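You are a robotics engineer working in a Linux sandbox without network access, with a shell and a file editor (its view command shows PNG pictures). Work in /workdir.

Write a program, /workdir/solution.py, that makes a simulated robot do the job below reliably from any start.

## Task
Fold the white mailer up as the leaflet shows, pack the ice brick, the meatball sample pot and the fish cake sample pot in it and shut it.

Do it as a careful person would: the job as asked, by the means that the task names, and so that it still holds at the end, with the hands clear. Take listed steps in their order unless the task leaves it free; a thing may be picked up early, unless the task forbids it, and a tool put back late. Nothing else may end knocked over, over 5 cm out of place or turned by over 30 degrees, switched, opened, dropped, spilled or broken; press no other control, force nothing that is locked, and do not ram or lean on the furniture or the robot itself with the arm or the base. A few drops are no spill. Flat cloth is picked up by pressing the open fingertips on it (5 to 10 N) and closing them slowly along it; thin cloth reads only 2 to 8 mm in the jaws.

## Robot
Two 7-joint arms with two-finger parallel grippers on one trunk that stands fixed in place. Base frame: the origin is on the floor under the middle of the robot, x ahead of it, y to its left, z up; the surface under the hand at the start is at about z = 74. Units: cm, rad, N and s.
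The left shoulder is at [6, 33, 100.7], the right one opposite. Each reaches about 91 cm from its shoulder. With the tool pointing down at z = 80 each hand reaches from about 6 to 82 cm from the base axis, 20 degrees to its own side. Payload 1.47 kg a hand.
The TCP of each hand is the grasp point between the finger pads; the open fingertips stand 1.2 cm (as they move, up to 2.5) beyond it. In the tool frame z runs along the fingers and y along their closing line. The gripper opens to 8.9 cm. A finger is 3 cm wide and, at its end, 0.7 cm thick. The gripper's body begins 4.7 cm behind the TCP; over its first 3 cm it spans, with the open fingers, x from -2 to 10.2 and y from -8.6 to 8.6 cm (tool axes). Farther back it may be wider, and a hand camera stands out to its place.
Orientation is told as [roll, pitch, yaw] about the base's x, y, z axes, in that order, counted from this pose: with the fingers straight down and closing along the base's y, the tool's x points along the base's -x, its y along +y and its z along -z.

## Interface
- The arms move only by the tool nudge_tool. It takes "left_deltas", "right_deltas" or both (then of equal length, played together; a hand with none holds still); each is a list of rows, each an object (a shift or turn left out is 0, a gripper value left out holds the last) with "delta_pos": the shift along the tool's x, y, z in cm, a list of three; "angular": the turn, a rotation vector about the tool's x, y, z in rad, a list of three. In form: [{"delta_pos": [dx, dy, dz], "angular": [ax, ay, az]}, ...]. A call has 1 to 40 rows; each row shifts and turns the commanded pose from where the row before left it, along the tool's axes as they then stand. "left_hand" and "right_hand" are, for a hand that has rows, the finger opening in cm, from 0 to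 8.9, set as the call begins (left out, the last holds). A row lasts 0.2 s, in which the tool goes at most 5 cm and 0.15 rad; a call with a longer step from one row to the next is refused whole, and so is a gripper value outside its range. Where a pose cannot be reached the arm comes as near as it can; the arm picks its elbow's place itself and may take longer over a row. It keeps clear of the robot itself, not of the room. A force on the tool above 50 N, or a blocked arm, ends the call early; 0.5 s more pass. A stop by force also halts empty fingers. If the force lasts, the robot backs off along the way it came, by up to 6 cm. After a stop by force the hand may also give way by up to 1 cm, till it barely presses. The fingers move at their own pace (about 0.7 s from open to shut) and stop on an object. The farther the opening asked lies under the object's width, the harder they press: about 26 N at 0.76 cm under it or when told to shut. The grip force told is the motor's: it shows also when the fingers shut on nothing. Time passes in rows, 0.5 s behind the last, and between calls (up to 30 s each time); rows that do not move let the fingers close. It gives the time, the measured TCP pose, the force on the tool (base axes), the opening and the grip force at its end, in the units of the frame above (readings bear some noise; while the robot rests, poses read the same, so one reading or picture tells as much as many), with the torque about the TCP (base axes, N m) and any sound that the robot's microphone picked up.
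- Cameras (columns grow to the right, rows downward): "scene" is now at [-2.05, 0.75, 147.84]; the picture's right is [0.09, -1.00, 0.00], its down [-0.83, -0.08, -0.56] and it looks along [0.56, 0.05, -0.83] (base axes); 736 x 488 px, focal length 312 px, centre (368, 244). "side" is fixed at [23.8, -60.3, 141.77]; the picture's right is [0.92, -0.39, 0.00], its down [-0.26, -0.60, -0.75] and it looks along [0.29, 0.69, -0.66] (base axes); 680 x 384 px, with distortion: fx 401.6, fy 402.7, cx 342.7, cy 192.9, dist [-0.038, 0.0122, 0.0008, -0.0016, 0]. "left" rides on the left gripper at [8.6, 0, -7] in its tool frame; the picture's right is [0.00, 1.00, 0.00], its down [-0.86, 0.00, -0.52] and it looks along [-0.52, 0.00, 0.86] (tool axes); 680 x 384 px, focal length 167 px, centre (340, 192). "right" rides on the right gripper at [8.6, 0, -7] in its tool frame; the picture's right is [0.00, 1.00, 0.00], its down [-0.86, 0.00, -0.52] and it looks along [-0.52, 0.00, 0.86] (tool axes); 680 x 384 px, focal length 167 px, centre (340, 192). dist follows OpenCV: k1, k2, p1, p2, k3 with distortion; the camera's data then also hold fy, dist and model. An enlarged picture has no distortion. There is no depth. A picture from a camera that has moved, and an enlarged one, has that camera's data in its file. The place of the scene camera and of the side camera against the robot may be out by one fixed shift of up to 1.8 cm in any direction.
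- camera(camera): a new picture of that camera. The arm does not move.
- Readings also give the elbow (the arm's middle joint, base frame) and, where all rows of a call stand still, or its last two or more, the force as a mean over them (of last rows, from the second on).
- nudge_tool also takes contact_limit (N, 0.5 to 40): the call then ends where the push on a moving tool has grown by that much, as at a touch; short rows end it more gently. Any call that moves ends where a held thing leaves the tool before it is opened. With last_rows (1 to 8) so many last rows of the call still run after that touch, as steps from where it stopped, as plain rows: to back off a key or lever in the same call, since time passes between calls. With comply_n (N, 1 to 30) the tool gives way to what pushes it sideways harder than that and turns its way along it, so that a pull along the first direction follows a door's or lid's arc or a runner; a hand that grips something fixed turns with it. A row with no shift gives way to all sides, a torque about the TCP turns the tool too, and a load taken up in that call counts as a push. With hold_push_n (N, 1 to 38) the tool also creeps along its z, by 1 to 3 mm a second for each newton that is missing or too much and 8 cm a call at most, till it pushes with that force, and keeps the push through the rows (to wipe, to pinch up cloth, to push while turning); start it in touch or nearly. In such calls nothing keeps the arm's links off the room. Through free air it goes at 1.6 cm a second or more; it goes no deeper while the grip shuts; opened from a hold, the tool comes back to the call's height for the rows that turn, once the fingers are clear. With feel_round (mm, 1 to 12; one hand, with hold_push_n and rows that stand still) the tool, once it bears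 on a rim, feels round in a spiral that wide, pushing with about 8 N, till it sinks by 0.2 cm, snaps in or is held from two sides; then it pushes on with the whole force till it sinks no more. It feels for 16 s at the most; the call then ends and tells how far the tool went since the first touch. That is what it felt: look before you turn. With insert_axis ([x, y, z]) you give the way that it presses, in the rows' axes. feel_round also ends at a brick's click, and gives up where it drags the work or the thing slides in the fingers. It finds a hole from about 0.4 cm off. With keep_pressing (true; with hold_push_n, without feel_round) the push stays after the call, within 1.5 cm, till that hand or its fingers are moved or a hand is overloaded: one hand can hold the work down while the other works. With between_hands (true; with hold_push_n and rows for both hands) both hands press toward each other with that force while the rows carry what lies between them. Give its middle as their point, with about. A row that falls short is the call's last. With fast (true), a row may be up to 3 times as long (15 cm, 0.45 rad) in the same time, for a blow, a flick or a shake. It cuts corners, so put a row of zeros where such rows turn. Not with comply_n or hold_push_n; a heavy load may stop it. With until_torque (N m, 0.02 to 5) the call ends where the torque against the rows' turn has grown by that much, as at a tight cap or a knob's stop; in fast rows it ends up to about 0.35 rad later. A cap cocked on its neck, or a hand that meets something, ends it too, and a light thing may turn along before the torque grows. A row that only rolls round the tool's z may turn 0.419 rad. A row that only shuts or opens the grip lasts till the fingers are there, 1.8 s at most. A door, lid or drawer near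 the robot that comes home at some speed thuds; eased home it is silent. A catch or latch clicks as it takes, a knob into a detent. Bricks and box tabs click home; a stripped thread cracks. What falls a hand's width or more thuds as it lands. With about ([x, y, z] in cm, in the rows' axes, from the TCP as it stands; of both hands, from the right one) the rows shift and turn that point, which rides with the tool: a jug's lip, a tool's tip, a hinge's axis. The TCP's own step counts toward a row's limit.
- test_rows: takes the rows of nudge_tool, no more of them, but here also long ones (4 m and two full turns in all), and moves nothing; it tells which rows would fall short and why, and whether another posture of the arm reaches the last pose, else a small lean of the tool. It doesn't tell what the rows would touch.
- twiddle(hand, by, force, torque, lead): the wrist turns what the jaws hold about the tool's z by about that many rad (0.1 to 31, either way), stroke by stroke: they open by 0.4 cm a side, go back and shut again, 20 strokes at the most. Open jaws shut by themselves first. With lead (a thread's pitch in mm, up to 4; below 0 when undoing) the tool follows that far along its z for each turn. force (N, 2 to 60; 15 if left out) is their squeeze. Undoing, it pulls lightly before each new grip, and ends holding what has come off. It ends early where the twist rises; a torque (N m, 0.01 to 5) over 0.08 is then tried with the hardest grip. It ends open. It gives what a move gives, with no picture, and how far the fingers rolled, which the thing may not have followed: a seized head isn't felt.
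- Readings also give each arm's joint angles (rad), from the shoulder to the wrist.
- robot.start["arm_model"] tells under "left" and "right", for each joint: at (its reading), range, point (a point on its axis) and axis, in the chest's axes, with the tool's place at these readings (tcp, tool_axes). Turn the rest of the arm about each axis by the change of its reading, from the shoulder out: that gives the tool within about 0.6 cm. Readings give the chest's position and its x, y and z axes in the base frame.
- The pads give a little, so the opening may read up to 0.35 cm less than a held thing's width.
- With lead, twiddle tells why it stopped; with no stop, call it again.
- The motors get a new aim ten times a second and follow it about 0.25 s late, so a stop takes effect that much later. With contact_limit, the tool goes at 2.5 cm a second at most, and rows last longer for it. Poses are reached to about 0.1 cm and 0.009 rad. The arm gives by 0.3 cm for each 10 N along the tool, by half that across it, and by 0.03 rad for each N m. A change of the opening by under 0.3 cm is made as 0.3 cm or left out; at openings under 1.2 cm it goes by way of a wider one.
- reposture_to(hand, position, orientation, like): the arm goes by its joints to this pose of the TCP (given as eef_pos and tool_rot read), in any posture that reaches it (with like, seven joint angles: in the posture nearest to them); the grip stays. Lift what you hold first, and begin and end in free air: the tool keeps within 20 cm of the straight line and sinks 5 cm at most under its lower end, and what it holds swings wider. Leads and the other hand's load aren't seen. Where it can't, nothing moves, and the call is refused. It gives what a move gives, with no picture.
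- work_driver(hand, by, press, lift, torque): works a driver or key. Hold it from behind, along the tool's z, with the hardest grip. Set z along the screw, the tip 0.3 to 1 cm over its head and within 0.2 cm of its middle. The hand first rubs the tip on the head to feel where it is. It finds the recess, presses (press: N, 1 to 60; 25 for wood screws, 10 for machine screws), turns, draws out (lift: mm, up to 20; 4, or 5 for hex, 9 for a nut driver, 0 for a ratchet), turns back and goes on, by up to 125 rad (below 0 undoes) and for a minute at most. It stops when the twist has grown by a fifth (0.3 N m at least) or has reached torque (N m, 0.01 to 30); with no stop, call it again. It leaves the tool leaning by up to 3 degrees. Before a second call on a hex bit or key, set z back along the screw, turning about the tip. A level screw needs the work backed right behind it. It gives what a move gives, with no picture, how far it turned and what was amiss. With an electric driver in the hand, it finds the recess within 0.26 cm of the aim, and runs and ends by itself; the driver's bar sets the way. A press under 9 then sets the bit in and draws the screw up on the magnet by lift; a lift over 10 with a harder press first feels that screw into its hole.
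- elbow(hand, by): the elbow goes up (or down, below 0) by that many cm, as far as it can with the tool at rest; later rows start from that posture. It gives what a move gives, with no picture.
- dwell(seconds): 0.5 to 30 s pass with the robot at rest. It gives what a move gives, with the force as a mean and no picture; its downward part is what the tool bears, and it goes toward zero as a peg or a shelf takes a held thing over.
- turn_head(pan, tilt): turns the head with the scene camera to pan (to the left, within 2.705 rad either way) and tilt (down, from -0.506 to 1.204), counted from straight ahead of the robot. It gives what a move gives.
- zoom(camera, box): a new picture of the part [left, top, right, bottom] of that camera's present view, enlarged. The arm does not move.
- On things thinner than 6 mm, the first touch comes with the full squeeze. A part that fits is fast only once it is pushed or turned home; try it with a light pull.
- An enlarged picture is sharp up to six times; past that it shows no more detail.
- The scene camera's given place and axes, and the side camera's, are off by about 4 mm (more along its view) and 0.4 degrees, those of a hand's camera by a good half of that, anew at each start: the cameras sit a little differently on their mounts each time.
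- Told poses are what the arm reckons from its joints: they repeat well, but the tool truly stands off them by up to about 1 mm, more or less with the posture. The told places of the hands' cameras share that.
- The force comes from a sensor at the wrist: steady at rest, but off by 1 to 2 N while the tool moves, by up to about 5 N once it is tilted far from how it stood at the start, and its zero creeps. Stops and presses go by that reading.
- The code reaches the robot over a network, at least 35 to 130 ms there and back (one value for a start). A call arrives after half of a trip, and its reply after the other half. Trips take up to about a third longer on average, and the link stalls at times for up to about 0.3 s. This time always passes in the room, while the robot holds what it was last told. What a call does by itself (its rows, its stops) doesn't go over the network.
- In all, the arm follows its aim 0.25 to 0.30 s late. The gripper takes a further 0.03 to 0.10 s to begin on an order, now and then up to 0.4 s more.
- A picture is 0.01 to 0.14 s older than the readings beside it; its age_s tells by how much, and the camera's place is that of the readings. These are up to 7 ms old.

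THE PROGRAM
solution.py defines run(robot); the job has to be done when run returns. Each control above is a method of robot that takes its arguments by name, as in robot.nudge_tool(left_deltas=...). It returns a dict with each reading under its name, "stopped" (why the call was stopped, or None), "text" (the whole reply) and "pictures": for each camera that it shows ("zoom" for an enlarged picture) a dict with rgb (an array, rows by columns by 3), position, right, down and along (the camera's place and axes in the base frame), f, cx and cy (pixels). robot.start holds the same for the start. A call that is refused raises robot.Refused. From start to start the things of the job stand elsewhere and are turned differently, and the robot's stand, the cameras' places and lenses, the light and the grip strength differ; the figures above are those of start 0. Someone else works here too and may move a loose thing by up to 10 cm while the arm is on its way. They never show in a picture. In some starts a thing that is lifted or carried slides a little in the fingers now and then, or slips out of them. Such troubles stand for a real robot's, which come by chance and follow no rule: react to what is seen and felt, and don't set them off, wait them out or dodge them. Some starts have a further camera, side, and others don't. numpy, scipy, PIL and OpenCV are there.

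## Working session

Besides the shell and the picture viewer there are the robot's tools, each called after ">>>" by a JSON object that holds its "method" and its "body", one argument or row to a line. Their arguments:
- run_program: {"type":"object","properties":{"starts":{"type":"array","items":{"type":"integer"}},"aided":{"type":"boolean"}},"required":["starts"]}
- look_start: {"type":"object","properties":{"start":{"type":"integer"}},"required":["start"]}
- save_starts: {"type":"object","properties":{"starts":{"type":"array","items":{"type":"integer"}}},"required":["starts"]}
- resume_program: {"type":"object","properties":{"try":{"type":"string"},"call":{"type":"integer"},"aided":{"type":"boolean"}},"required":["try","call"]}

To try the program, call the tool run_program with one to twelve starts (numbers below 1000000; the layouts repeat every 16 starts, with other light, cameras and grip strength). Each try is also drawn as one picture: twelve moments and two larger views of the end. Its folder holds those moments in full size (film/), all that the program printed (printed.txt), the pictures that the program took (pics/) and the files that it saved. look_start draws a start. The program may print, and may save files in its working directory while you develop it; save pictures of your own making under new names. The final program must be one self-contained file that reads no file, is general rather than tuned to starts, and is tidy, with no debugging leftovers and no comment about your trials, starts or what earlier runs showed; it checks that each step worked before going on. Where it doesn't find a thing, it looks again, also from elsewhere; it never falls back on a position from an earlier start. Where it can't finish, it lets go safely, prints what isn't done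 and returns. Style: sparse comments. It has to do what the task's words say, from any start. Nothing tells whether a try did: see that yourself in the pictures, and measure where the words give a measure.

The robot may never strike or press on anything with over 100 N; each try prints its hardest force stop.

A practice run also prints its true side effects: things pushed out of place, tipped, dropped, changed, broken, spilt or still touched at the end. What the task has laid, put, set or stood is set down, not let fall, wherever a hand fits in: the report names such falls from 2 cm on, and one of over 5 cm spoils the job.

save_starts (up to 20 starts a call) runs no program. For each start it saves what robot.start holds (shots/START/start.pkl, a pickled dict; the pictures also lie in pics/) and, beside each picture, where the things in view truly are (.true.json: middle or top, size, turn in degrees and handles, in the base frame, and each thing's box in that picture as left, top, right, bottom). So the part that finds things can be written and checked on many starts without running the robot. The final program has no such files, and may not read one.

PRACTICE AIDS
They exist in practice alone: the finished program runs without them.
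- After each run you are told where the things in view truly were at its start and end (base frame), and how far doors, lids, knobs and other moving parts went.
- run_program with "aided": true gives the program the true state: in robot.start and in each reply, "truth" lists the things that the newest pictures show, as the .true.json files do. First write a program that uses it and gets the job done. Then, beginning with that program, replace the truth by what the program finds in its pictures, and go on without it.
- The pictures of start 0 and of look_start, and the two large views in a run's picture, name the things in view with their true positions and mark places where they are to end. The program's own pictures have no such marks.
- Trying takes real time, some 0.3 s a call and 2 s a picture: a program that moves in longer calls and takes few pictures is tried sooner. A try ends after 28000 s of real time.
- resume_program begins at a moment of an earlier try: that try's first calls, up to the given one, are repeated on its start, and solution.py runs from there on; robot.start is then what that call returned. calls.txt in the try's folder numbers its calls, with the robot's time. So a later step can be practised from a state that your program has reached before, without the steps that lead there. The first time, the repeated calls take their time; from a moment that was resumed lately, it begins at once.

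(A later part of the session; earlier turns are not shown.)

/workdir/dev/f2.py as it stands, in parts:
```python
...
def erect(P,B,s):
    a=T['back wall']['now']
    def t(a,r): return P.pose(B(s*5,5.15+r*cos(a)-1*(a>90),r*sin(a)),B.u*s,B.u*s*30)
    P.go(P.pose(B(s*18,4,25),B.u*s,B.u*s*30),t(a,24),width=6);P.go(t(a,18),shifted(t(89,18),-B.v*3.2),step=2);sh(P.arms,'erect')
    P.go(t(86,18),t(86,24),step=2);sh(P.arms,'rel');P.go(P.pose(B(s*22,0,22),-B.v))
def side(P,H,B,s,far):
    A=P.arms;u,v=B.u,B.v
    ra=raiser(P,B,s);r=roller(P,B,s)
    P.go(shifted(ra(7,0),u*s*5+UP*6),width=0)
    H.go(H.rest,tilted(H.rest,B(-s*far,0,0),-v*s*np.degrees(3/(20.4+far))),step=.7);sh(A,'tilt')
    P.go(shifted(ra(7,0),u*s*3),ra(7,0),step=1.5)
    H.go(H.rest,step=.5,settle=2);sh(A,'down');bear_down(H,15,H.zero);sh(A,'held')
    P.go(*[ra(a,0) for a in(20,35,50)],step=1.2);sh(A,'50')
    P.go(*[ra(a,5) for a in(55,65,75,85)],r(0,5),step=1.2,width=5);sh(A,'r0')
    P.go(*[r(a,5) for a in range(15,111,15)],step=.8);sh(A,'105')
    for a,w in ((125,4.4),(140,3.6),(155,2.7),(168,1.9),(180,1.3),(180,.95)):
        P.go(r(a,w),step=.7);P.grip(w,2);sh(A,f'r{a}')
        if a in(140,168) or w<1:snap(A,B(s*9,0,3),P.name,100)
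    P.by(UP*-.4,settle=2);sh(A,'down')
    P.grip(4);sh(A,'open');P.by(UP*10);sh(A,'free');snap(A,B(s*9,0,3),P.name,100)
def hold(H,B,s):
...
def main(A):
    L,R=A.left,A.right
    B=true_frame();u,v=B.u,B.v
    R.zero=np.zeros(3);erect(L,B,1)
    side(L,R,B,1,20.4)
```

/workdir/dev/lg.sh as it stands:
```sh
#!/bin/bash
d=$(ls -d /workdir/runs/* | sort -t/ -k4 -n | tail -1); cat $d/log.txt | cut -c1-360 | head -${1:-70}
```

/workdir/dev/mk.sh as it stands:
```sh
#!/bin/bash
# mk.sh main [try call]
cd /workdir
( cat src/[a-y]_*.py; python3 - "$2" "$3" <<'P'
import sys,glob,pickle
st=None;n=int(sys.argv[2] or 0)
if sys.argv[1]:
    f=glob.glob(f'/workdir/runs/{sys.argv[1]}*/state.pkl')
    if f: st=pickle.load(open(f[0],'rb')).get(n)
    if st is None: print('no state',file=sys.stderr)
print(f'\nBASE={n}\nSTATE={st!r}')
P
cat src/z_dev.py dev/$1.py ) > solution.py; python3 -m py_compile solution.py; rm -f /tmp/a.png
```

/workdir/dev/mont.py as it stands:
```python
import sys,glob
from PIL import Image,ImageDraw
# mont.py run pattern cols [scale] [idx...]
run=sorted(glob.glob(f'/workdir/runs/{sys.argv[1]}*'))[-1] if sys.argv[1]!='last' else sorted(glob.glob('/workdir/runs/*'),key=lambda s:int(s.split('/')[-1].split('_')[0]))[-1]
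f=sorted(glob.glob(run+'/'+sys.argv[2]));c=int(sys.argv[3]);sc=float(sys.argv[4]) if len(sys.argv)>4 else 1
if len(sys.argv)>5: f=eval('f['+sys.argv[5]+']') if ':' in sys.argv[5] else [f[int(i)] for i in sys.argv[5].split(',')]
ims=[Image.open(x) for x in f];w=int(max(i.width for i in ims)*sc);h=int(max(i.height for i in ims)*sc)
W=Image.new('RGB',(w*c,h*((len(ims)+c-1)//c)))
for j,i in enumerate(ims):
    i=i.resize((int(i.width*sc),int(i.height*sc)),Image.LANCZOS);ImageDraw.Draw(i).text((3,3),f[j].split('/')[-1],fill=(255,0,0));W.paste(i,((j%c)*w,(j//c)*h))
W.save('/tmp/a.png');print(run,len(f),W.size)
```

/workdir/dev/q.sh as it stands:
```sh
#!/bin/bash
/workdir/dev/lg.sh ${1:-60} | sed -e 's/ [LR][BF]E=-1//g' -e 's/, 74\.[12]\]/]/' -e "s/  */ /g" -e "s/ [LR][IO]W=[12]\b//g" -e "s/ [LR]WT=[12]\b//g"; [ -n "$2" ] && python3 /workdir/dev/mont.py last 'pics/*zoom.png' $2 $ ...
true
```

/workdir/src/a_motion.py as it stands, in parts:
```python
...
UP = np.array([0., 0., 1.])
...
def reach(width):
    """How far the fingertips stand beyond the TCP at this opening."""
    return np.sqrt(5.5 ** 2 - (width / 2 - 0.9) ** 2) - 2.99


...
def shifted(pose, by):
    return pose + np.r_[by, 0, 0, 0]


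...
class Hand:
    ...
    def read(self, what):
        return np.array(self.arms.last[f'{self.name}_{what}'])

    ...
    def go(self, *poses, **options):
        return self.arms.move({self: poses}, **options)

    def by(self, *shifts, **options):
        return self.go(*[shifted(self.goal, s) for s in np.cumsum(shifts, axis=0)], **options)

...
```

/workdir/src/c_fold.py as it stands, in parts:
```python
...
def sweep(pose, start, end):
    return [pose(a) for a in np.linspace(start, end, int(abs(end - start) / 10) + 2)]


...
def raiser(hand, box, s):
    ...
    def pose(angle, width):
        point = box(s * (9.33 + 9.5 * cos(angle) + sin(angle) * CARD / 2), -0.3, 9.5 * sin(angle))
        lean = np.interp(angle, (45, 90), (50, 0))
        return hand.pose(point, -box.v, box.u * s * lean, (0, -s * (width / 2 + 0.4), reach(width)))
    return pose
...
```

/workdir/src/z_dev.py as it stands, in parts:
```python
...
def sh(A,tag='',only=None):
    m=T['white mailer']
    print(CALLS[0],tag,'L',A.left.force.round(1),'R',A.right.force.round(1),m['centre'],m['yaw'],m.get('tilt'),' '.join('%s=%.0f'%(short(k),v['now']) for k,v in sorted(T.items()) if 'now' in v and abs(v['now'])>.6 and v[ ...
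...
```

View /tmp/a.png

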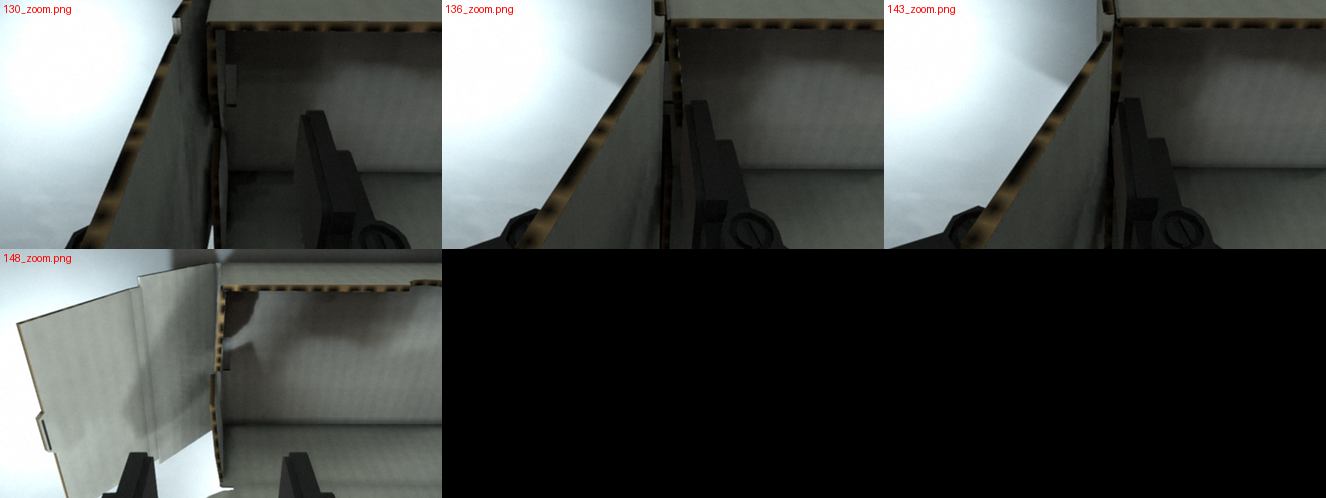

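```bash
cd /workdir && python3 - <<'E'
s=open('src/c_fold.py').read()
s=s.replace("(0, -s * (width / 2 + 0.4), reach(width))","(0, s * (width / 2 + 0.4), reach(width))")
open('src/c_fold.py','w').write(s)
s=open('dev/f2.py').read()
s=s.replace("erect(L,B,1)\n","\n")
s=s.replace("""    P.go(*[ra(a,0) for a in(20,35,50)],step=1.2);sh(A,'50')
    P.go(*[ra(a,5) for a in(55,65,75,85)],r(0,5),step=1.2,width=5);sh(A,'r0')
""","""    P.go(*sweep(lambda a:ra(a,0),7,90),step=1.2);sh(A,'90')
    P.go(*sweep(lambda a:ra(a,0),90,45),shifted(ra(45,0),u*s*4),shifted(ra(45,0),u*s*6+UP*10),step=2);sh(A,'rel')
    erect(P,B,s)
    P.go(shifted(ra(45,5),u*s*5+UP*5),shifted(ra(45,5),u*s*4),width=5)
    P.go(*[ra(a,5) for a in(45,55,65,75,85)],r(0,5),step=1.2);sh(A,'r0')
""")
s=s.replace("    P.by(UP*-.4,settle=2);sh(A,'down')\n","")
open('dev/f2.py','w').write(s)
E
dev/mk.sh f2 036 81
```

```text
(no output)
```

>>> {"method": "resume_program", "body": {
  "try": "036_start12",
  "call": 81,
  "aided": true
}}

```text
start 12: the program ran to its end; ended at 255 s after 37 calls; force stops 0; side effects: sample box front is still touched; picture: runs/038_start12/film.png
truly, at the start (base frame, cm): white mailer middle [44.2, 3.7, 74.1], turned -1.0 degrees; ice brick middle [48.2, -25.8, 75.0], turned -89.0 degrees; white mailer inside top [44.2, 4.1, 74.3], turned -1.0 degrees; meatball sample pot middle [48.3, 36.9, 75.1], turned -32.0 degrees; fish cake sample pot middle [33.8, 36.5, 75.1], turned 129.0 degrees; white mailer front wall middle [44.1, -4.1, 74.1], turned to 0.0 degrees (shut 90.0, open 0.0); white mailer right front ear middle [55.3, -4.1, 74.1], turned to -0.0 degrees (shut 90.0, open 0.0); white mailer left front ear middle [32.8, -3.8, 74.1], turned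 to -0.0 degrees (shut 90.0, open 0.0); white mailer right outer wall middle [56.2, 3.5, 74.1], turned to -0.0 degrees (shut 90.0, open 0.0); white mailer tuck flap middle [44.4, 26.4, 74.1], turned to -0.0 degrees (shut 90.0, open 0.0); white mailer right wall top middle [59.1, 3.5, 74.1], turned to -0.0 degrees (shut 90.0, open 0.0); white mailer left outer wall middle [32.2, 3.8, 74.1], turned to -0.0 degrees (shut 90.0, open 0.0); white mailer right lid wing middle [54.5, 19.1, 74.1], turned to 0.0 degrees (shut 90.0, open 0.0); white mailer back wall middle [44.2, 11.5, 74.1], turned to -0.0 degrees (shut 90.0, open 0.0); white mailer right inner wall middle [62.0, 3.5, 74.1], turned to -0.0 degrees (shut 90.0, open 0.0); white mailer left wall top middle [29.2, 3.9, 74.1], turned to -0.0 degrees (shut 90.0, open 0.0)
truly, at the end (base frame, cm): white mailer middle [44.0, 2.9, 74.1], turned 90.0 degrees; ice brick middle [48.2, -25.8, 75.0], turned -89.0 degrees; white mailer inside top [43.6, 2.9, 74.3], turned 90.0 degrees; meatball sample pot middle [48.3, 36.9, 75.1], turned -32.0 degrees; fish cake sample pot middle [33.8, 36.5, 75.1], turned 129.0 degrees; white mailer front wall middle [49.2, 2.9, 76.8], turned to 90.6 degrees (shut 90.0, open 0.0); white mailer left front ear middle [49.2, -8.3, 76.7], turned to -1.1 degrees (shut 90.0, open 0.0); white mailer right lid wing middle [37.7, 13.0, 84.5], turned to -0.0 degrees (shut 90.0, open 0.0); white mailer right inner wall middle [44.0, 13.3, 80.3], turned to 41.8 degrees (shut 90.0, open 0.0); white mailer left outer wall middle [44.0, -9.1, 74.2], turned to 0.9 degrees (shut 90.0, open 0.0); white mailer right wall top middle [44.0, 15.5, 78.6], turned to 54.3 degrees (shut 90.0, open 0.0); white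 mailer left wall top middle [44.0, -12.1, 74.2], turned to 0.7 degrees (shut 90.0, open 0.0); white mailer tuck flap middle [37.0, 2.9, 91.6], turned to 0.4 degrees (shut 90.0, open 0.0); white mailer back wall middle [38.6, 2.9, 76.8], turned to 83.0 degrees (shut 90.0, open 0.0); white mailer lid middle [37.7, 2.9, 84.4], turned to 1.2 degrees (shut 90.0, open 0.0); white mailer left back ear middle [38.5, -8.3, 76.6], turned to -0.9 degrees (shut 90.0, open 0.0)
truly, parts that move: white mailer front wall turns from 90 (shut) to 0 (open) degrees: 0 at the start, 0 to 90.7 on the way, 90.6 at the end; white mailer right front ear turns from 90 (shut) to 0 (open) degrees: -0 at the start, -0 to 89.9 on the way, 89.3 at the end; white mailer left front ear turns from 90 (shut) to 0 (open) degrees: -0 at the start, -1.1 to -0 on the way, -1.1 at the end; white mailer right outer wall turns from 90 (shut) to 0 (open) degrees: -0 at the start, -0 to 90.4 on the way, 87.6 at the end; white mailer tuck flap turns from 90 (shut) to 0 (open) degrees: -0 at the start, -0 to 0.4 on the way, 0.4 at the end; white mailer right wall top turns from 90 (shut) to 0 (open) degrees: -0 at the start, -0 to 94.3 on the way, 54.3 at the end; white mailer left outer wall turns from 90 (shut) to 0 (open) degrees: -0 at the start, -0 to 2.6 on the way, 0.9 at the end; white mailer right lid wing turns from 90 (shut) to 0 (open) degrees: 0 at the start, 0 to 0 on the way, -0 at the end
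```

```bash
cd /workdir && dev/q.sh 50 3
```

```text
83 tilt L [0.3 0.1 0.5] R [-0.5 0.4 0. ] [44.2, 2.8, 75.4] 90.0 6 BW=75 FW=85 LOW=3 RFE=80
85 down L [-0.3 1.7 0.1] R [ 0. -1.2 0.5] [44.2, 2.8, 74.3] 90.0 1 BW=75 FW=89 RBE=84 RFE=80 RIW=6 ROW=11 RWT=6
87 held L [-0.2 0.5 -0.4] R [-1. -0.5 15.3] [44.1, 2.9] 90.0 0 BW=75 FW=90 RBE=84 RFE=80 RIW=6 ROW=12 RWT=6
88 90 L [-0.1 1.1 0. ] R [ 0.5 0.7 13.8] [44.1, 2.8] 90.0 0 BW=75 FW=91 RBE=90 RFE=90 RIW=6 ROW=90 RWT=6
89 rel L [-0.2 0.5 0.4] R [ 1.7 2. 12.2] [44.1, 2.8] 90.0 0 BW=75 FW=91 RFE=86
91 erect L [-0.5 -0.1 0.5] R [-0.6 0. 14.9] [44.1, 2.8] 90.0 0 BW=89 FW=91 lid=2
92 rel L [-0.1 0.2 0.3] R [ 1.7 1.8 11.5] [44.1, 2.8] 90.0 0 BW=83 FW=91 lid=1 RFE=86
95 r0 L [1.2 0.5 3.3] R [-1.5 -4.3 15.4] [44.2, 2.5] 90.0 0 BW=82 FW=90 RBE=84 RFE=88 RIW=21 ROW=65 RWT=32
96 105 L [-0.3 0.9 3.1] R [-1.2 -4.8 13.7] [44.2, 2.5] 90.0 0 BW=82 FW=91 lid=1 RBE=90 RFE=90 RIW=26 ROW=90 RWT=79
98 r125 L [-0.1 0. 2.7] R [-0.8 -3.9 13.5] [44.2, 2.6] 90.0 0 BW=83 FW=91 RBE=90 RFE=90 RIW=38 ROW=90 RWT=88
100 r140 L [-0.6 -2. 1.1] R [-0.2 -1.1 14.4] [44.2, 2.8] 90.0 0 BW=84 FW=91 RBE=89 RFE=90 RIW=47 ROW=90 RWT=91
104 r155 L [ 0.1 -2.4 0.9] R [-0.3 -0.7 13.6] [44.2, 2.8] 90.0 0 BW=84 FW=91 RBE=89 RFE=89 RIW=58 ROW=88 RWT=94
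106 r168 L [-0.2 -3.5 0.3] R [ 0. 1.5 11.9] [44.1, 3.0] 90.0 0 BW=85 FW=91 RBE=90 RFE=89 RIW=67 ROW=89 RWT=94
110 r180 L [ 0.7 -5.5 0.8] R [ 0.2 3. 11.6] [44.1, 3.1] 90.0 0 BW=85 FW=91 RBE=89 RFE=89 RIW=76 ROW=89 RWT=88
112 r180 L [-1.2 -1.8 3.1] R [ 0.3 2.7 11.4] [44.1, 3.1] 90.0 0 BW=85 FW=91 RBE=89 RFE=89 RIW=79 ROW=89 RWT=86
115 open L [-0.4 -0.4 0.5] R [ 0.5 2.8 10. ] [44.1, 3.0] 90.0 0 BW=85 FW=91 RBE=89 RFE=89 RIW=64 ROW=88 RWT=84
116 free L [-0.2 0.4 0.1] R [-0.4 1.2 11.2] [44.0, 2.9] 90.0 0 BW=83 FW=91 lid=1 RIW=42 RWT=54
/workdir/runs/038_start12 4 (1326, 498)
```

View /tmp/a.png

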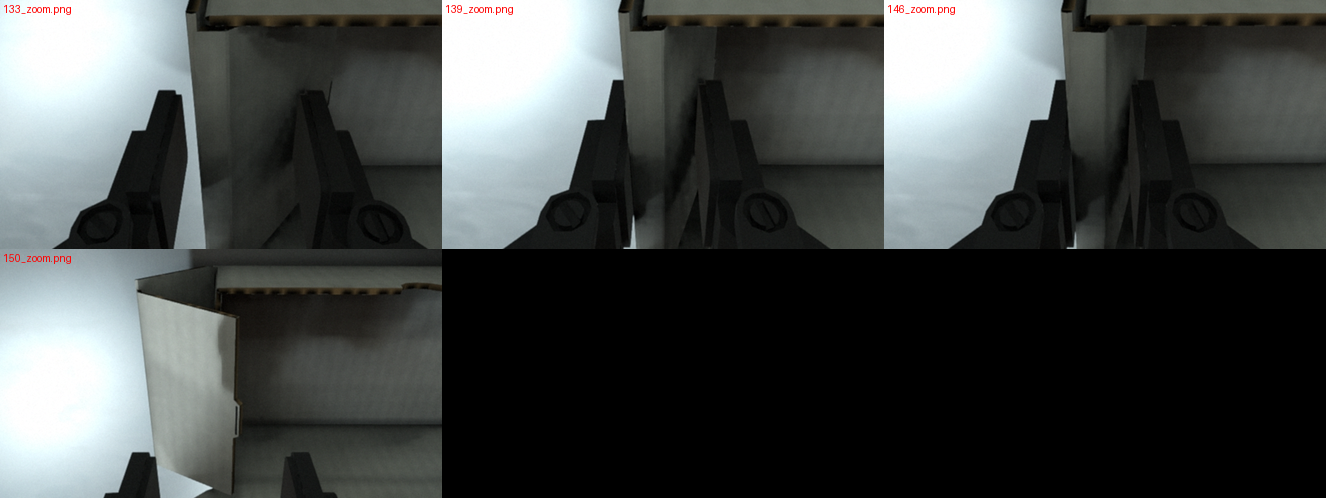

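```bash
cd /workdir; ls; ls src dev; cat src/a_motion.py
```

```text
__pycache__
dev
pics
runs
shots
solution.py
src
start0
dev:
e1.py
e10.py
e2.py
e3.py
e4.py
e5.py
e6.py
e7.py
e8.py
e9.py
f1.py
f2.py
f3.py
geo.py
grect.py
ik.py
lay.py
lg.sh
lib0.py
mk.sh
mont.py
q.sh
rect.py

src:
a_motion.py
c_fold.py
z_dev.py
"""Folds a roll-end mailer, packs it and shuts it. Units: cm, N, degrees unless named otherwise."""
import re

import numpy as np
import cv2
from scipy import ndimage, optimize
from scipy.spatial.transform import Rotation

UP = np.array([0., 0., 1.])
DOWN = np.diag([-1., 1., -1.])
STIFFNESS = 22.  # of the arm, N/cm
TIP = 2.43      # shut fingertips beyond the TCP
CARD = 0.28


class Trouble(Exception):
    pass


class Slipped(Trouble):
    pass


def sin(a):
    return np.sin(np.radians(a))


def cos(a):
    return np.cos(np.radians(a))


def wrap(a, low=-180):
    return (a - low) % 360 + low


def heading(d):
    return np.degrees(np.arctan2(d[1], d[0]))


def unit(v):
    return np.asarray(v, float) / np.linalg.norm(v)


def turn(vector):
    return Rotation.from_rotvec(vector, degrees=True).as_matrix()


def reach(width):
    """How far the fingertips stand beyond the TCP at this opening."""
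    return np.sqrt(5.5 ** 2 - (width / 2 - 0.9) ** 2) - 2.99


# A pose is [x, y, z of the shut fingertips, yaw, lean about x, lean about y].
def axes(pose):
    return turn([pose[4], pose[5], 0]) @ turn([0, 0, pose[3]]) @ DOWN


def as_pose(point, rot, at, near_yaw):
    axis = np.cross(rot[:, 2], UP)
    lean = axis / max(np.linalg.norm(axis), 1e-9) * np.degrees(np.arccos(np.clip(-rot[2, 2], -1, 1)))
    yaw = wrap(heading(-(turn(-lean) @ rot)[:, 0]), near_yaw - 180)
    return np.r_[point - rot @ np.subtract(at, (0, 0, TIP)), yaw, lean[:2]]


def tcp(pose):
    return pose[:3] - TIP * axes(pose)[:, 2]


def shifted(pose, by):
    return pose + np.r_[by, 0, 0, 0]


class Frame:
    """Mailer axes: u along the long walls, v toward the lid, w up from the table."""

    def __init__(self, x, y, z, yaw):
        self.origin = np.array([x, y, z], float)
        self.yaw = yaw
        self.axes = turn([0, 0, yaw])
        self.u, self.v = self.axes[:, 0], self.axes[:, 1]

    def __call__(self, u, v, w=0.):
        return self.origin + self.axes @ [u, v, w]

    def local(self, point):
        return (np.asarray(point) - self.origin) @ self.axes


class Hand:
    def __init__(self, arms, name, side):
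        self.arms, self.name, self.side = arms, name, side
        self.goal = np.array([0, 0, 0, 150. * side, 0, 0])

    def read(self, what):
        return np.array(self.arms.last[f'{self.name}_{what}'])

    @property
    def force(self):
        return self.read('contact_force')

    @property
    def width(self):
        return float(self.read('width'))

    def measured(self):
        rot = Rotation.from_euler('xyz', self.read('tool_rot')).as_matrix() @ DOWN
        return as_pose(self.read('eef_pos'), rot, (0, 0, 0), self.goal[3])

    def pose(self, point, camera, lean=(0, 0, 0), at=(0, 0, TIP), roll=0):
        """The pose that puts the tool's point `at` on `point`, with the hand camera on the side
        `camera`, the wrist leaning toward `lean` by that vector's length, and a roll about the tool's x."""
        yaw = self.side * wrap(self.side * (heading(camera) - 180), -30)
        rot = axes(np.r_[0, 0, 0, yaw, np.cross(UP, lean)[:2]]) @ turn([roll, 0, 0])
        return as_pose(point, rot, at, yaw)

    def press(self, way, newtons, travel, zero):
        """Creeps along `way` till it pushes with that force. Returns False if nothing is met."""
        gone = 0.
        while gone < travel:
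            missing = newtons + (self.force - zero) @ way
            if abs(missing) < 0.6 + 0.08 * newtons:
                return True
            step = np.clip(missing / STIFFNESS, -0.5, 0.6) + 0.1 * (missing > newtons - 0.6)
            self.by(way * step, step=0.3, settle=2)
            gone += max(step, 0.05)
        return False

    def go(self, *poses, **options):
        return self.arms.move({self: poses}, **options)

    def by(self, *shifts, **options):
        return self.go(*[shifted(self.goal, s) for s in np.cumsum(shifts, axis=0)], **options)

    def home(self):
        """Goes by the joints to an upright posture beside the work, with the wrist in mid range."""
        self.goal = np.array([38, 38 * self.side, self.arms.table + 28, 150 * self.side, 0, 0], float)
        self.arms.note(self.arms.robot.reposture_to(
            hand=self.name, position=tcp(self.goal).tolist(), orientation=[0, 0, float(np.radians(self.goal[3]))],
            like=[-0.15, -0.35, 0, 2.1, 0, 1.4, -0.6]))

    def grip(self, width, rows=4):
        return self.go(self.goal, width=width, settle=rows - 1)


class Arms:
    def __init__(self, robot):
        self.robot = robot
        self.last = dict(robot.start)
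        self.table = 74.
        self.left, self.right = Hand(self, 'left', 1), Hand(self, 'right', -1)
        self.hands = (self.left, self.right)
        for hand in self.hands:
            hand.goal = hand.measured()

    def other(self, hand):
        return self.right if hand is self.left else self.left

    def note(self, reply):
        self.last.update(reply)
        return reply

    def dwell(self, seconds):
        self.note(self.robot.dwell(seconds=seconds))

    def move(self, paths, step=4.5, width=None, settle=0, carrying=False, **options):
        """Plays the hands' paths together, in rows of at most `step`."""
        poses = interpolate(paths, step, settle)
        while len(next(iter(poses.values()))):
            call = {f'{hand.name}_deltas': rows([hand.goal] + path[:40]) for hand, path in poses.items()}
            if width is not None:
                call.update({f'{hand.name}_hand': float(width) for hand in paths})
                width = None
            reply = self.note(self.robot.nudge_tool(**call, **options))
            why = reply['stopped'] or next((line for line in reply['text'].split('\n') if 'as far as' in line), None)
            if not why:
                for hand, path in poses.items():
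                    hand.goal = hand.measured() if 'hold_push_n' in options else path[:40][-1]
                poses = {hand: path[40:] for hand, path in poses.items()}
                continue
            goals = {hand: hand.goal for hand in self.hands}
            for hand in self.hands:
                hand.goal = hand.measured()
            if 'left the tool' not in why:
                raise Trouble(f'a move ended early: {why}')
            if carrying:
                raise Slipped(why)
            print('resumed', why[:40])
            # Card that was touched by both fingers counts as held: go on from where the call ended.
            done = max(int(re.search(r'row (\d+)', why).group(1)) - 1, 0)
            poses = interpolate({hand: poses[hand][done:] if hand in poses else [goals[hand]] for hand in self.hands}, 4.5, 0)


def interpolate(paths, step, settle):
    poses = {hand: [hand.goal] for hand in paths}
    for i in range(max(map(len, paths.values()))):
        legs = {hand: (poses[hand][-1], path[min(i, len(path) - 1)]) for hand, path in paths.items()}
        count = 1
        for a, b in legs.values():
            swing = np.linalg.norm(b[4:] - a[4:])
            count = max(count, (np.linalg.norm(b[:3] - a[:3]) + 0.043 * swing) / step,
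                        (abs(b[3] - a[3]) + swing) / min(8.3, 2 + 4 * step))
        count = int(np.ceil(count - 1e-6))
        for hand, (a, b) in legs.items():
            poses[hand] += [a + (b - a) * k / count for k in range(1, count + 1)]
    return {hand: path[1:] + path[-1:] * settle for hand, path in poses.items()}


def rows(poses):
    return [{'delta_pos': ((tcp(b) - tcp(a)) @ axes(a)).tolist(),
             'angular': Rotation.from_matrix(axes(a).T @ axes(b)).as_rotvec().tolist()}
            for a, b in zip(poses, poses[1:])]
```

```bash
cd /workdir; cat src/c_fold.py; cat src/z_dev.py; cat dev/mk.sh dev/q.sh; cat dev/f1.py; cat dev/f2.py
```

```text
def bear_down(hand, newtons, zero):
    """Presses straight down from the hand's pose of first touch."""
    # The arm gives outward under load, so the push is aimed toward the shoulder.
    way = -UP - 0.47 * unit((hand.rest[:3] - [6, 33 * hand.side, 0]) * [1, 1, 0])
    hand.go(hand.rest, shifted(hand.rest, way * newtons / 22), step=0.6, settle=2)
    for _ in range(5):
        load = hand.force - zero
        if abs(load[2] - newtons) < 3 and np.hypot(*load[:2]) < 2.5:
            return
        hand.by(way * np.clip((newtons - load[2]) / 17, -0.8, 0.8) + load * [1, 1, 0] / 22, step=0.6, settle=2)
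    if load[2] < newtons / 2:
        raise Trouble('the mailer was not felt under the fingers')


def hold_down(hand, point, camera, lean=(0, 0, 0), newtons=28):
    """Presses the shut fingertips on the card at `point`."""
    hand.rest = hand.pose(point + UP * (0.1 + 0.5 * sin(np.linalg.norm(lean))), camera, lean)
    hand.go(shifted(hand.rest, UP), step=2, settle=2)
    bear_down(hand, newtons, hand.force)


def pinch_front(hand, box, u, camera):
    """Takes the front wall between the fingers, which stands it upright."""
    hand.rest = hand.pose(box(u, -5.15, 1.2), camera)
    hand.go(shifted(hand.rest, UP * 8 - box.v), width=5)
    hand.go(shifted(hand.rest, -box.v * 0.6), step=2.5)
    hand.go(hand.rest, width=2.5, step=0.3)
    hand.grip(0)


def release_front(hand, box):
    hand.go(hand.rest, step=0.5)
    hand.grip(4.5)
    hand.by(-box.v * 0.5, UP * 8)


def tilted(pose, pivot, vector):
    rot = turn(vector)
    return as_pose(pivot + rot @ (pose[:3] - pivot), rot @ axes(pose), (0, 0, TIP), pose[3])


def let_go(hand):
    hand.go(hand.rest, shifted(hand.rest, UP * 1.5), step=0.7)


SPREAD = 5.0


def get_under(hand, hinge, out, length, top, newtons=4.5, side=1):
    """Gets a fingertip under a flat flap whose free edge lies `length` from `hinge` along `out`.
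    One finger lifts the edge by friction, then the other, on `side`, slides in below it."""
    lifter = (-1.5, side * (SPREAD / 2 + 0.4), reach(SPREAD))
    roll = -side * min(20, 7 * top)
    lean = min(30, 8 * top)

    def pose(radius, height, skew, lean, roll):
        face = turn([0, 0, side * skew]) @ out
        point = hinge + out * np.sqrt(radius ** 2 - height ** 2) + UP * height + np.cross(out, UP) * lifter[1]
        return hand.pose(point, face, face * lean, lifter, roll)

    hand.go(pose(length + 1.5, 4, -4, 0, 0), width=SPREAD)
    hand.go(pose(length + 0.8, 0.6, -4, 0, 0), step=2, settle=2)
    zero = hand.force
    hand.by(UP * -0.6, step=0.3)
    if not hand.press(-UP, 4, 1, zero):
        raise Trouble('the table was not felt')
    hand.by(UP * (hand.measured()[2] + 0.07 - hand.goal[2]), -out * 0.5, step=0.3, settle=2)
    if not hand.press(-out, newtons, 2, zero):
        raise Trouble('the edge of a flap was not felt')
    offset = hand.goal - pose(length, 0, -4, 0, 0)
    sh(hand.arms, 'edge %s %s' % (offset[:3], hand.measured()[:3] - hand.goal[:3]))
    steps = [(0, 0.1, -5, 0, 0), (0.01, 0.25, -6, 0, roll / 4), (0.02, 0.5, -8, 0, roll / 2), (0.04, 0.75, -10, 0, roll * 0.75),
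             (0.06, 1, -10, 0, roll), (0.06, 1, -10, lean, roll), (0, 1, 6, lean, roll)]
    hand.go(*[pose(length - less, part * top, *rest) + offset for less, part, *rest in steps], step=0.7)
    sh(hand.arms, 'walk')


def pusher(hand, hinge, out, width=SPREAD, side=1):
    """Poses that put the corner of one fingertip on the outside of a flap standing at an angle."""
    face = turn([0, 0, side * 6]) @ out
    finger = -side * (width / 2 + 0.4)

    def pose(angle, radius=4.6):
        point = hinge + UP * CARD / 2 + (out * cos(angle) + UP * sin(angle)) * radius \
            + (out * sin(angle) - UP * cos(angle)) * CARD / 2 + np.cross(out, UP) * finger
        lean = min(35, 170 - angle, 20 * point[2] - 20 * hinge[2] - 10)
        return hand.pose(point, face, face * lean, (-1.5, finger, reach(width)))
    return pose


def sweep(pose, start, end):
    return [pose(a) for a in np.linspace(start, end, int(abs(end - start) / 10) + 2)]


def ear_pusher(hand, box, s, t, wall):
    """Poses that push an ear round its upright crease, low down, with the wrist out to the side."""
    out, back = box.u * s, box.v * t
    root = box(s * 9, t * (5.15 + 1.1 * cos(wall)), 1.2)

    def pose(angle, off=0.):
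        along = out * cos(angle) - back * sin(angle)
        normal = out * sin(angle) + back * cos(angle)
        corner = np.interp(angle, (85, 95), (-1.5, 1.5))
        point = root + along * np.interp(angle, (85, 95), (3.7, 2.9)) + normal * (CARD / 2 + off) - back * corner
        return hand.pose(point + out * 0.26 - UP * 0.3, -box.v, out * 50)
    return pose


def raiser(hand, box, s):
    """Poses of the hand whose inner finger lifts a side flap from below."""
    def pose(angle, width):
        point = box(s * (9.33 + 9.5 * cos(angle) + sin(angle) * CARD / 2), -0.3, 9.5 * sin(angle))
        lean = np.interp(angle, (45, 90), (50, 0))
        return hand.pose(point, -box.v, box.u * s * lean, (0, s * (width / 2 + 0.4), reach(width)))
    return pose


def roller(hand, box, s):
    """Poses of the open hand whose inner finger rolls the inner wall over the top of the outer one."""
    def pose(angle, width):
        pivot, radius = (9.33, 4.2) if angle <= 90 else (8.65, np.interp(angle, (90, 180), (3.52, 2.9)))
        u = pivot - radius * sin(angle) + cos(angle) * CARD / 2 + np.interp(angle, (70, 110), (0.4, 0))
        w = 5.45 + radius * cos(angle) + sin(angle) * CARD / 2
        return hand.pose(box(s * (u + width / 2), -0.3, w), -box.v, at=(0, 0, reach(width)))
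    return pose


def lid_top(hand, box, camera):
    """Poses with the fingers either side of the tuck flap while the lid stands in line with the back wall."""
    def pose(angle, radius=17.3):
        return hand.pose(box(0, 5.15 + radius * cos(angle), radius * sin(angle)), camera, box.v * (90 - angle))
    return pose


import builtins,pickle,traceback
np.set_printoptions(precision=2,suppress=True,linewidth=200)
_log=open('log.txt','w')
def print(*a,**k):
    builtins.print(*a,file=_log,**k);_log.flush()
T={}
_note=Arms.note
CALLS=[BASE-1]
STATES={}
def _n(self,r):
    CALLS[0]+=1
    for t in r.get('truth',None) or []:
        if isinstance(t,dict): T[t['name'].replace('white mailer ','')]=dict(t,call=CALLS[0])
    tx=r.get('text','')
    ex=[l for l in tx.split('\n') if 'sound' in l or 'heard' in l or 'click' in l]
    if ex: print('NOTE',ex)
    return _note(self,r)
Arms.note=_n
def true_frame():
    m=T['white mailer'];return Frame(m['centre'][0],m['centre'][1],74.,m['yaw'])
def short(k): return ''.join(w[0] for w in k.split()).upper() if k!='lid' else 'lid'
def sh(A,tag='',only=None):
    m=T['white mailer']
    print(CALLS[0],tag,'L',A.left.force.round(1),'R',A.right.force.round(1),m['centre'],m['yaw'],m.get('tilt'),' '.join('%s=%.0f'%(short(k),v['now']) for k,v in sorted(T.items()) if 'now' in v and abs(v['now'])>.6 and v['call']==CALLS[0] and (only is None or short(k) in only)))
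_pics={}
def snap(A,P,c='side',w=90):
    if c not in _pics or c!='side': _pics[c]=A.note(A.robot.camera(camera=c))['pictures'][c]
    p=_pics[c]
    d=np.array(P)-p['position'];x=p['cx']+p['f']*(d@p['right'])/(d@p['along']);y=p['cy']+p['f']*(d@p['down'])/(d@p['along'])
    H,W=p['rgb'].shape[:2];h=w*H/W
    x=np.clip(x,w,W-w);y=np.clip(y,h,H-h)
    return A.note(A.robot.zoom(camera=c,box=[int(x-w),int(y-h),int(x+w),int(y+h)]))
def keep(A):
    STATES[CALLS[0]]=pickle.dumps(([(h.goal,getattr(h,'rest',None)) for h in A.hands],T,{k:v for k,v in vars(A).items() if k not in('robot','last','left','right','hands')}))
class Spy:
    def __init__(s,r): s.r=r;s.A=None
    def __getattr__(s,k):
        f=getattr(s.r,k)
        if k in('start','Refused'): return f
        def g(**kw):
            keep(s.A);return f(**kw)
        return g
def run(robot):
    spy=Spy(robot);A=spy.A=Arms(spy)
    if STATE:
        hs,t,extra=pickle.loads(STATE);T.update(t);vars(A).update(extra)
        for h,(g,r) in zip(A.hands,hs): h.goal=g;h.rest=r
    A.note(robot.start)
    try: main(A)
    except Trouble as e: print('TROUBLE',e);sh(A)
    except Exception: print(traceback.format_exc())

    keep(A);pickle.dump(STATES,open('state.pkl','wb'))
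#!/bin/bash
# mk.sh main [try call]
cd /workdir
( cat src/[a-y]_*.py; python3 - "$2" "$3" <<'P'
import sys,glob,pickle
st=None;n=int(sys.argv[2] or 0)
if sys.argv[1]:
    f=glob.glob(f'/workdir/runs/{sys.argv[1]}*/state.pkl')
    if f: st=pickle.load(open(f[0],'rb')).get(n)
    if st is None: print('no state',file=sys.stderr)
print(f'\nBASE={n}\nSTATE={st!r}')
P
cat src/z_dev.py dev/$1.py ) > solution.py; python3 -m py_compile solution.py; rm -f /tmp/a.png
#!/bin/bash
/workdir/dev/lg.sh ${1:-60} | sed -e 's/ [LR][BF]E=-1//g' -e 's/, 74\.[12]\]/]/' -e "s/  */ /g" -e "s/ [LR][IO]W=[12]\b//g" -e "s/ [LR]WT=[12]\b//g"; [ -n "$2" ] && python3 /workdir/dev/mont.py last 'pics/*zoom.png' $2 ${3:-0.65} 2>/dev/null
true
def main(A):
    L,R=A.left,A.right;X=np.array([1.,0,0]);Y=np.array([0,1.,0])
    L.home();R.home()
    B=true_frame();u,v=B.u,B.v
    P,H=L,R
    A.move({P:[P.pose(B(0,27,12),v)],H:[H.pose(B(0,-6,12),u,-v*50)]},width=0)
    hold_down(H,B(0,-3,CARD),u,-v*50);sh(A,'hold')
    get_under(P,B(-2,5.15,0),v,19.85,4)
    arc=pusher(P,B(-2,5.15,0),v)
    P.go(arc(11,18.3),arc(30,18.3),arc(45,18.1),arc(60,17.5),arc(75,12),arc(82,7),*sweep(arc,88,132),step=.9);sh(A,'132')
    P.go(*sweep(arc,132,58),step=1.5);sh(A,'rel')
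    let_go(H);hold_down(H,B(0,-8,CARD),u,-v*50);sh(A,'hold')
    P.go(*sweep(arc,58,146),step=.9);sh(A,'146');snap(A,B(0,0,8),'side',110)
    A.dwell(10);sh(A,'146')
    P.go(*sweep(arc,146,75),step=1.2);sh(A,'rel')
    let_go(H)
    A.move({P:[shifted(P.goal,v*6+UP*4),P.pose(B(0,16,27),u),P.pose(B(0,5,25),u)],H:[shifted(H.goal,-v*8+UP*4),H.pose(B(-3.5,-17,8),-v,-v*25)]});sh(A,'free')
    P,H=R,L
    B=true_frame();a=T['back wall']['now']
    def top(a,r): return H.pose(B(0,5.15+r*cos(a),r*sin(a)),u,v*(90-a))
    H.go(top(a,23),top(a,17.3),width=7,step=2);H.grip(0);sh(A,'pinch')
    H.go(*[top(a-d,17.3) for d in (6,12,18,24)],step=1.2);sh(A,'tip')
    arc=pusher(P,B(-3.5,-5.15,0),-v,0)
    P.go(shifted(arc(25),-v*4),arc(25),step=2);sh(A,'under');snap(A,B(0,0,8),'side',110)
    H.grip(6);sh(A,'open')
    H.go(top(a-18,23),H.pose(B(5.5,-1,24),u),step=3)
    H.go(H.pose(B(5.5,-.3,8),u),width=0);sh(A,'down')
    H.go(H.pose(B(5.5,.6,2),u),step=2)
    hold_down(H,B(5.5,.8,CARD),u);sh(A,'hold')
    P.go(*sweep(arc,25,90),step=.9);sh(A,'90')
    P.go(*sweep(arc,90,144),step=.9);sh(A,'144')
    snap(A,B(0,0,8),'scene',110)
    A.dwell(10)
    P.go(*sweep(arc,144,75),step=1.2);sh(A,'rel')
    let_go(H);A.move({H:[H.pose(B(5.5,-1,10),u),H.pose(B(5.5,-1,24),u)],P:[shifted(P.goal,-v*8+UP*6)]});sh(A,'free')
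def ears(P,B,s):
    u,v=B.u,B.v
    P.go(P.pose(B(s*20,0,14),-v,u*s*50),width=0)
    for t,name in ((1,'back wall'),(-1,'front wall')):
        e=ear_pusher(P,B,s,t,T[name]['now'])
        P.go(shifted(e(0,1.5),u*s*4+UP*2),e(0,1.5),step=3)
        P.go(*sweep(e,0,85),*sweep(e,95,138),step=.9);sh(P.arms,'140')
        P.arms.dwell(8)
        P.go(*sweep(e,138,95),shifted(e(95),u*s*3),shifted(e(95),u*s*8+UP*2),step=1.2);sh(P.arms,'rel')
def erect(P,B,s):
    a=T['back wall']['now']
    def t(a,r): return P.pose(B(s*5,5.15+r*cos(a)-1*(a>90),r*sin(a)),B.u*s,B.u*s*30)
    P.go(P.pose(B(s*18,4,25),B.u*s,B.u*s*30),t(a,24),width=6);P.go(t(a,18),shifted(t(89,18),-B.v*3.2),step=2);sh(P.arms,'erect')
    P.go(t(86,18),t(86,24),step=2);sh(P.arms,'rel');P.go(P.pose(B(s*22,0,22),-B.v))
def side(P,H,B,s,far):
    A=P.arms;u,v=B.u,B.v
    ra=raiser(P,B,s);r=roller(P,B,s)
    P.go(shifted(ra(7,0),u*s*5+UP*6),width=0)
    H.go(H.rest,tilted(H.rest,B(-s*far,0,0),-v*s*np.degrees(3/(20.4+far))),step=.7);sh(A,'tilt')
    P.go(shifted(ra(7,0),u*s*3),ra(7,0),step=1.5)
    H.go(H.rest,step=.5,settle=2);sh(A,'down');bear_down(H,15,H.zero);sh(A,'held')
    P.go(*sweep(lambda a:ra(a,0),7,90),step=1.2);sh(A,'90')
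    P.go(*sweep(lambda a:ra(a,0),90,45),shifted(ra(45,0),u*s*4),shifted(ra(45,0),u*s*6+UP*10),step=2);sh(A,'rel')
    erect(P,B,s)
    P.go(shifted(ra(45,5),u*s*5+UP*5),shifted(ra(45,5),u*s*4),width=5)
    P.go(*[ra(a,5) for a in(45,55,65,75,85)],r(0,5),step=1.2);sh(A,'r0')
    P.go(*[r(a,5) for a in range(15,111,15)],step=.8);sh(A,'105')
    for a,w in ((125,4.4),(140,3.6),(155,2.7),(168,1.9),(180,1.3),(180,.95)):
        P.go(r(a,w),step=.7);P.grip(w,2);sh(A,f'r{a}')
        if a in(140,168) or w<1:snap(A,B(s*9,0,3),P.name,100)
    P.grip(4);sh(A,'open');P.by(UP*10);sh(A,'free');snap(A,B(s*9,0,3),P.name,100)
def hold(H,B,s):
    pinch_front(H,B,-s*5.5,-B.u*s);H.zero=H.force;bear_down(H,15,H.zero);sh(H.arms,'held')
def main(A):
    L,R=A.left,A.right
    B=true_frame();u,v=B.u,B.v
    R.zero=np.zeros(3);
    side(L,R,B,1,20.4)
```

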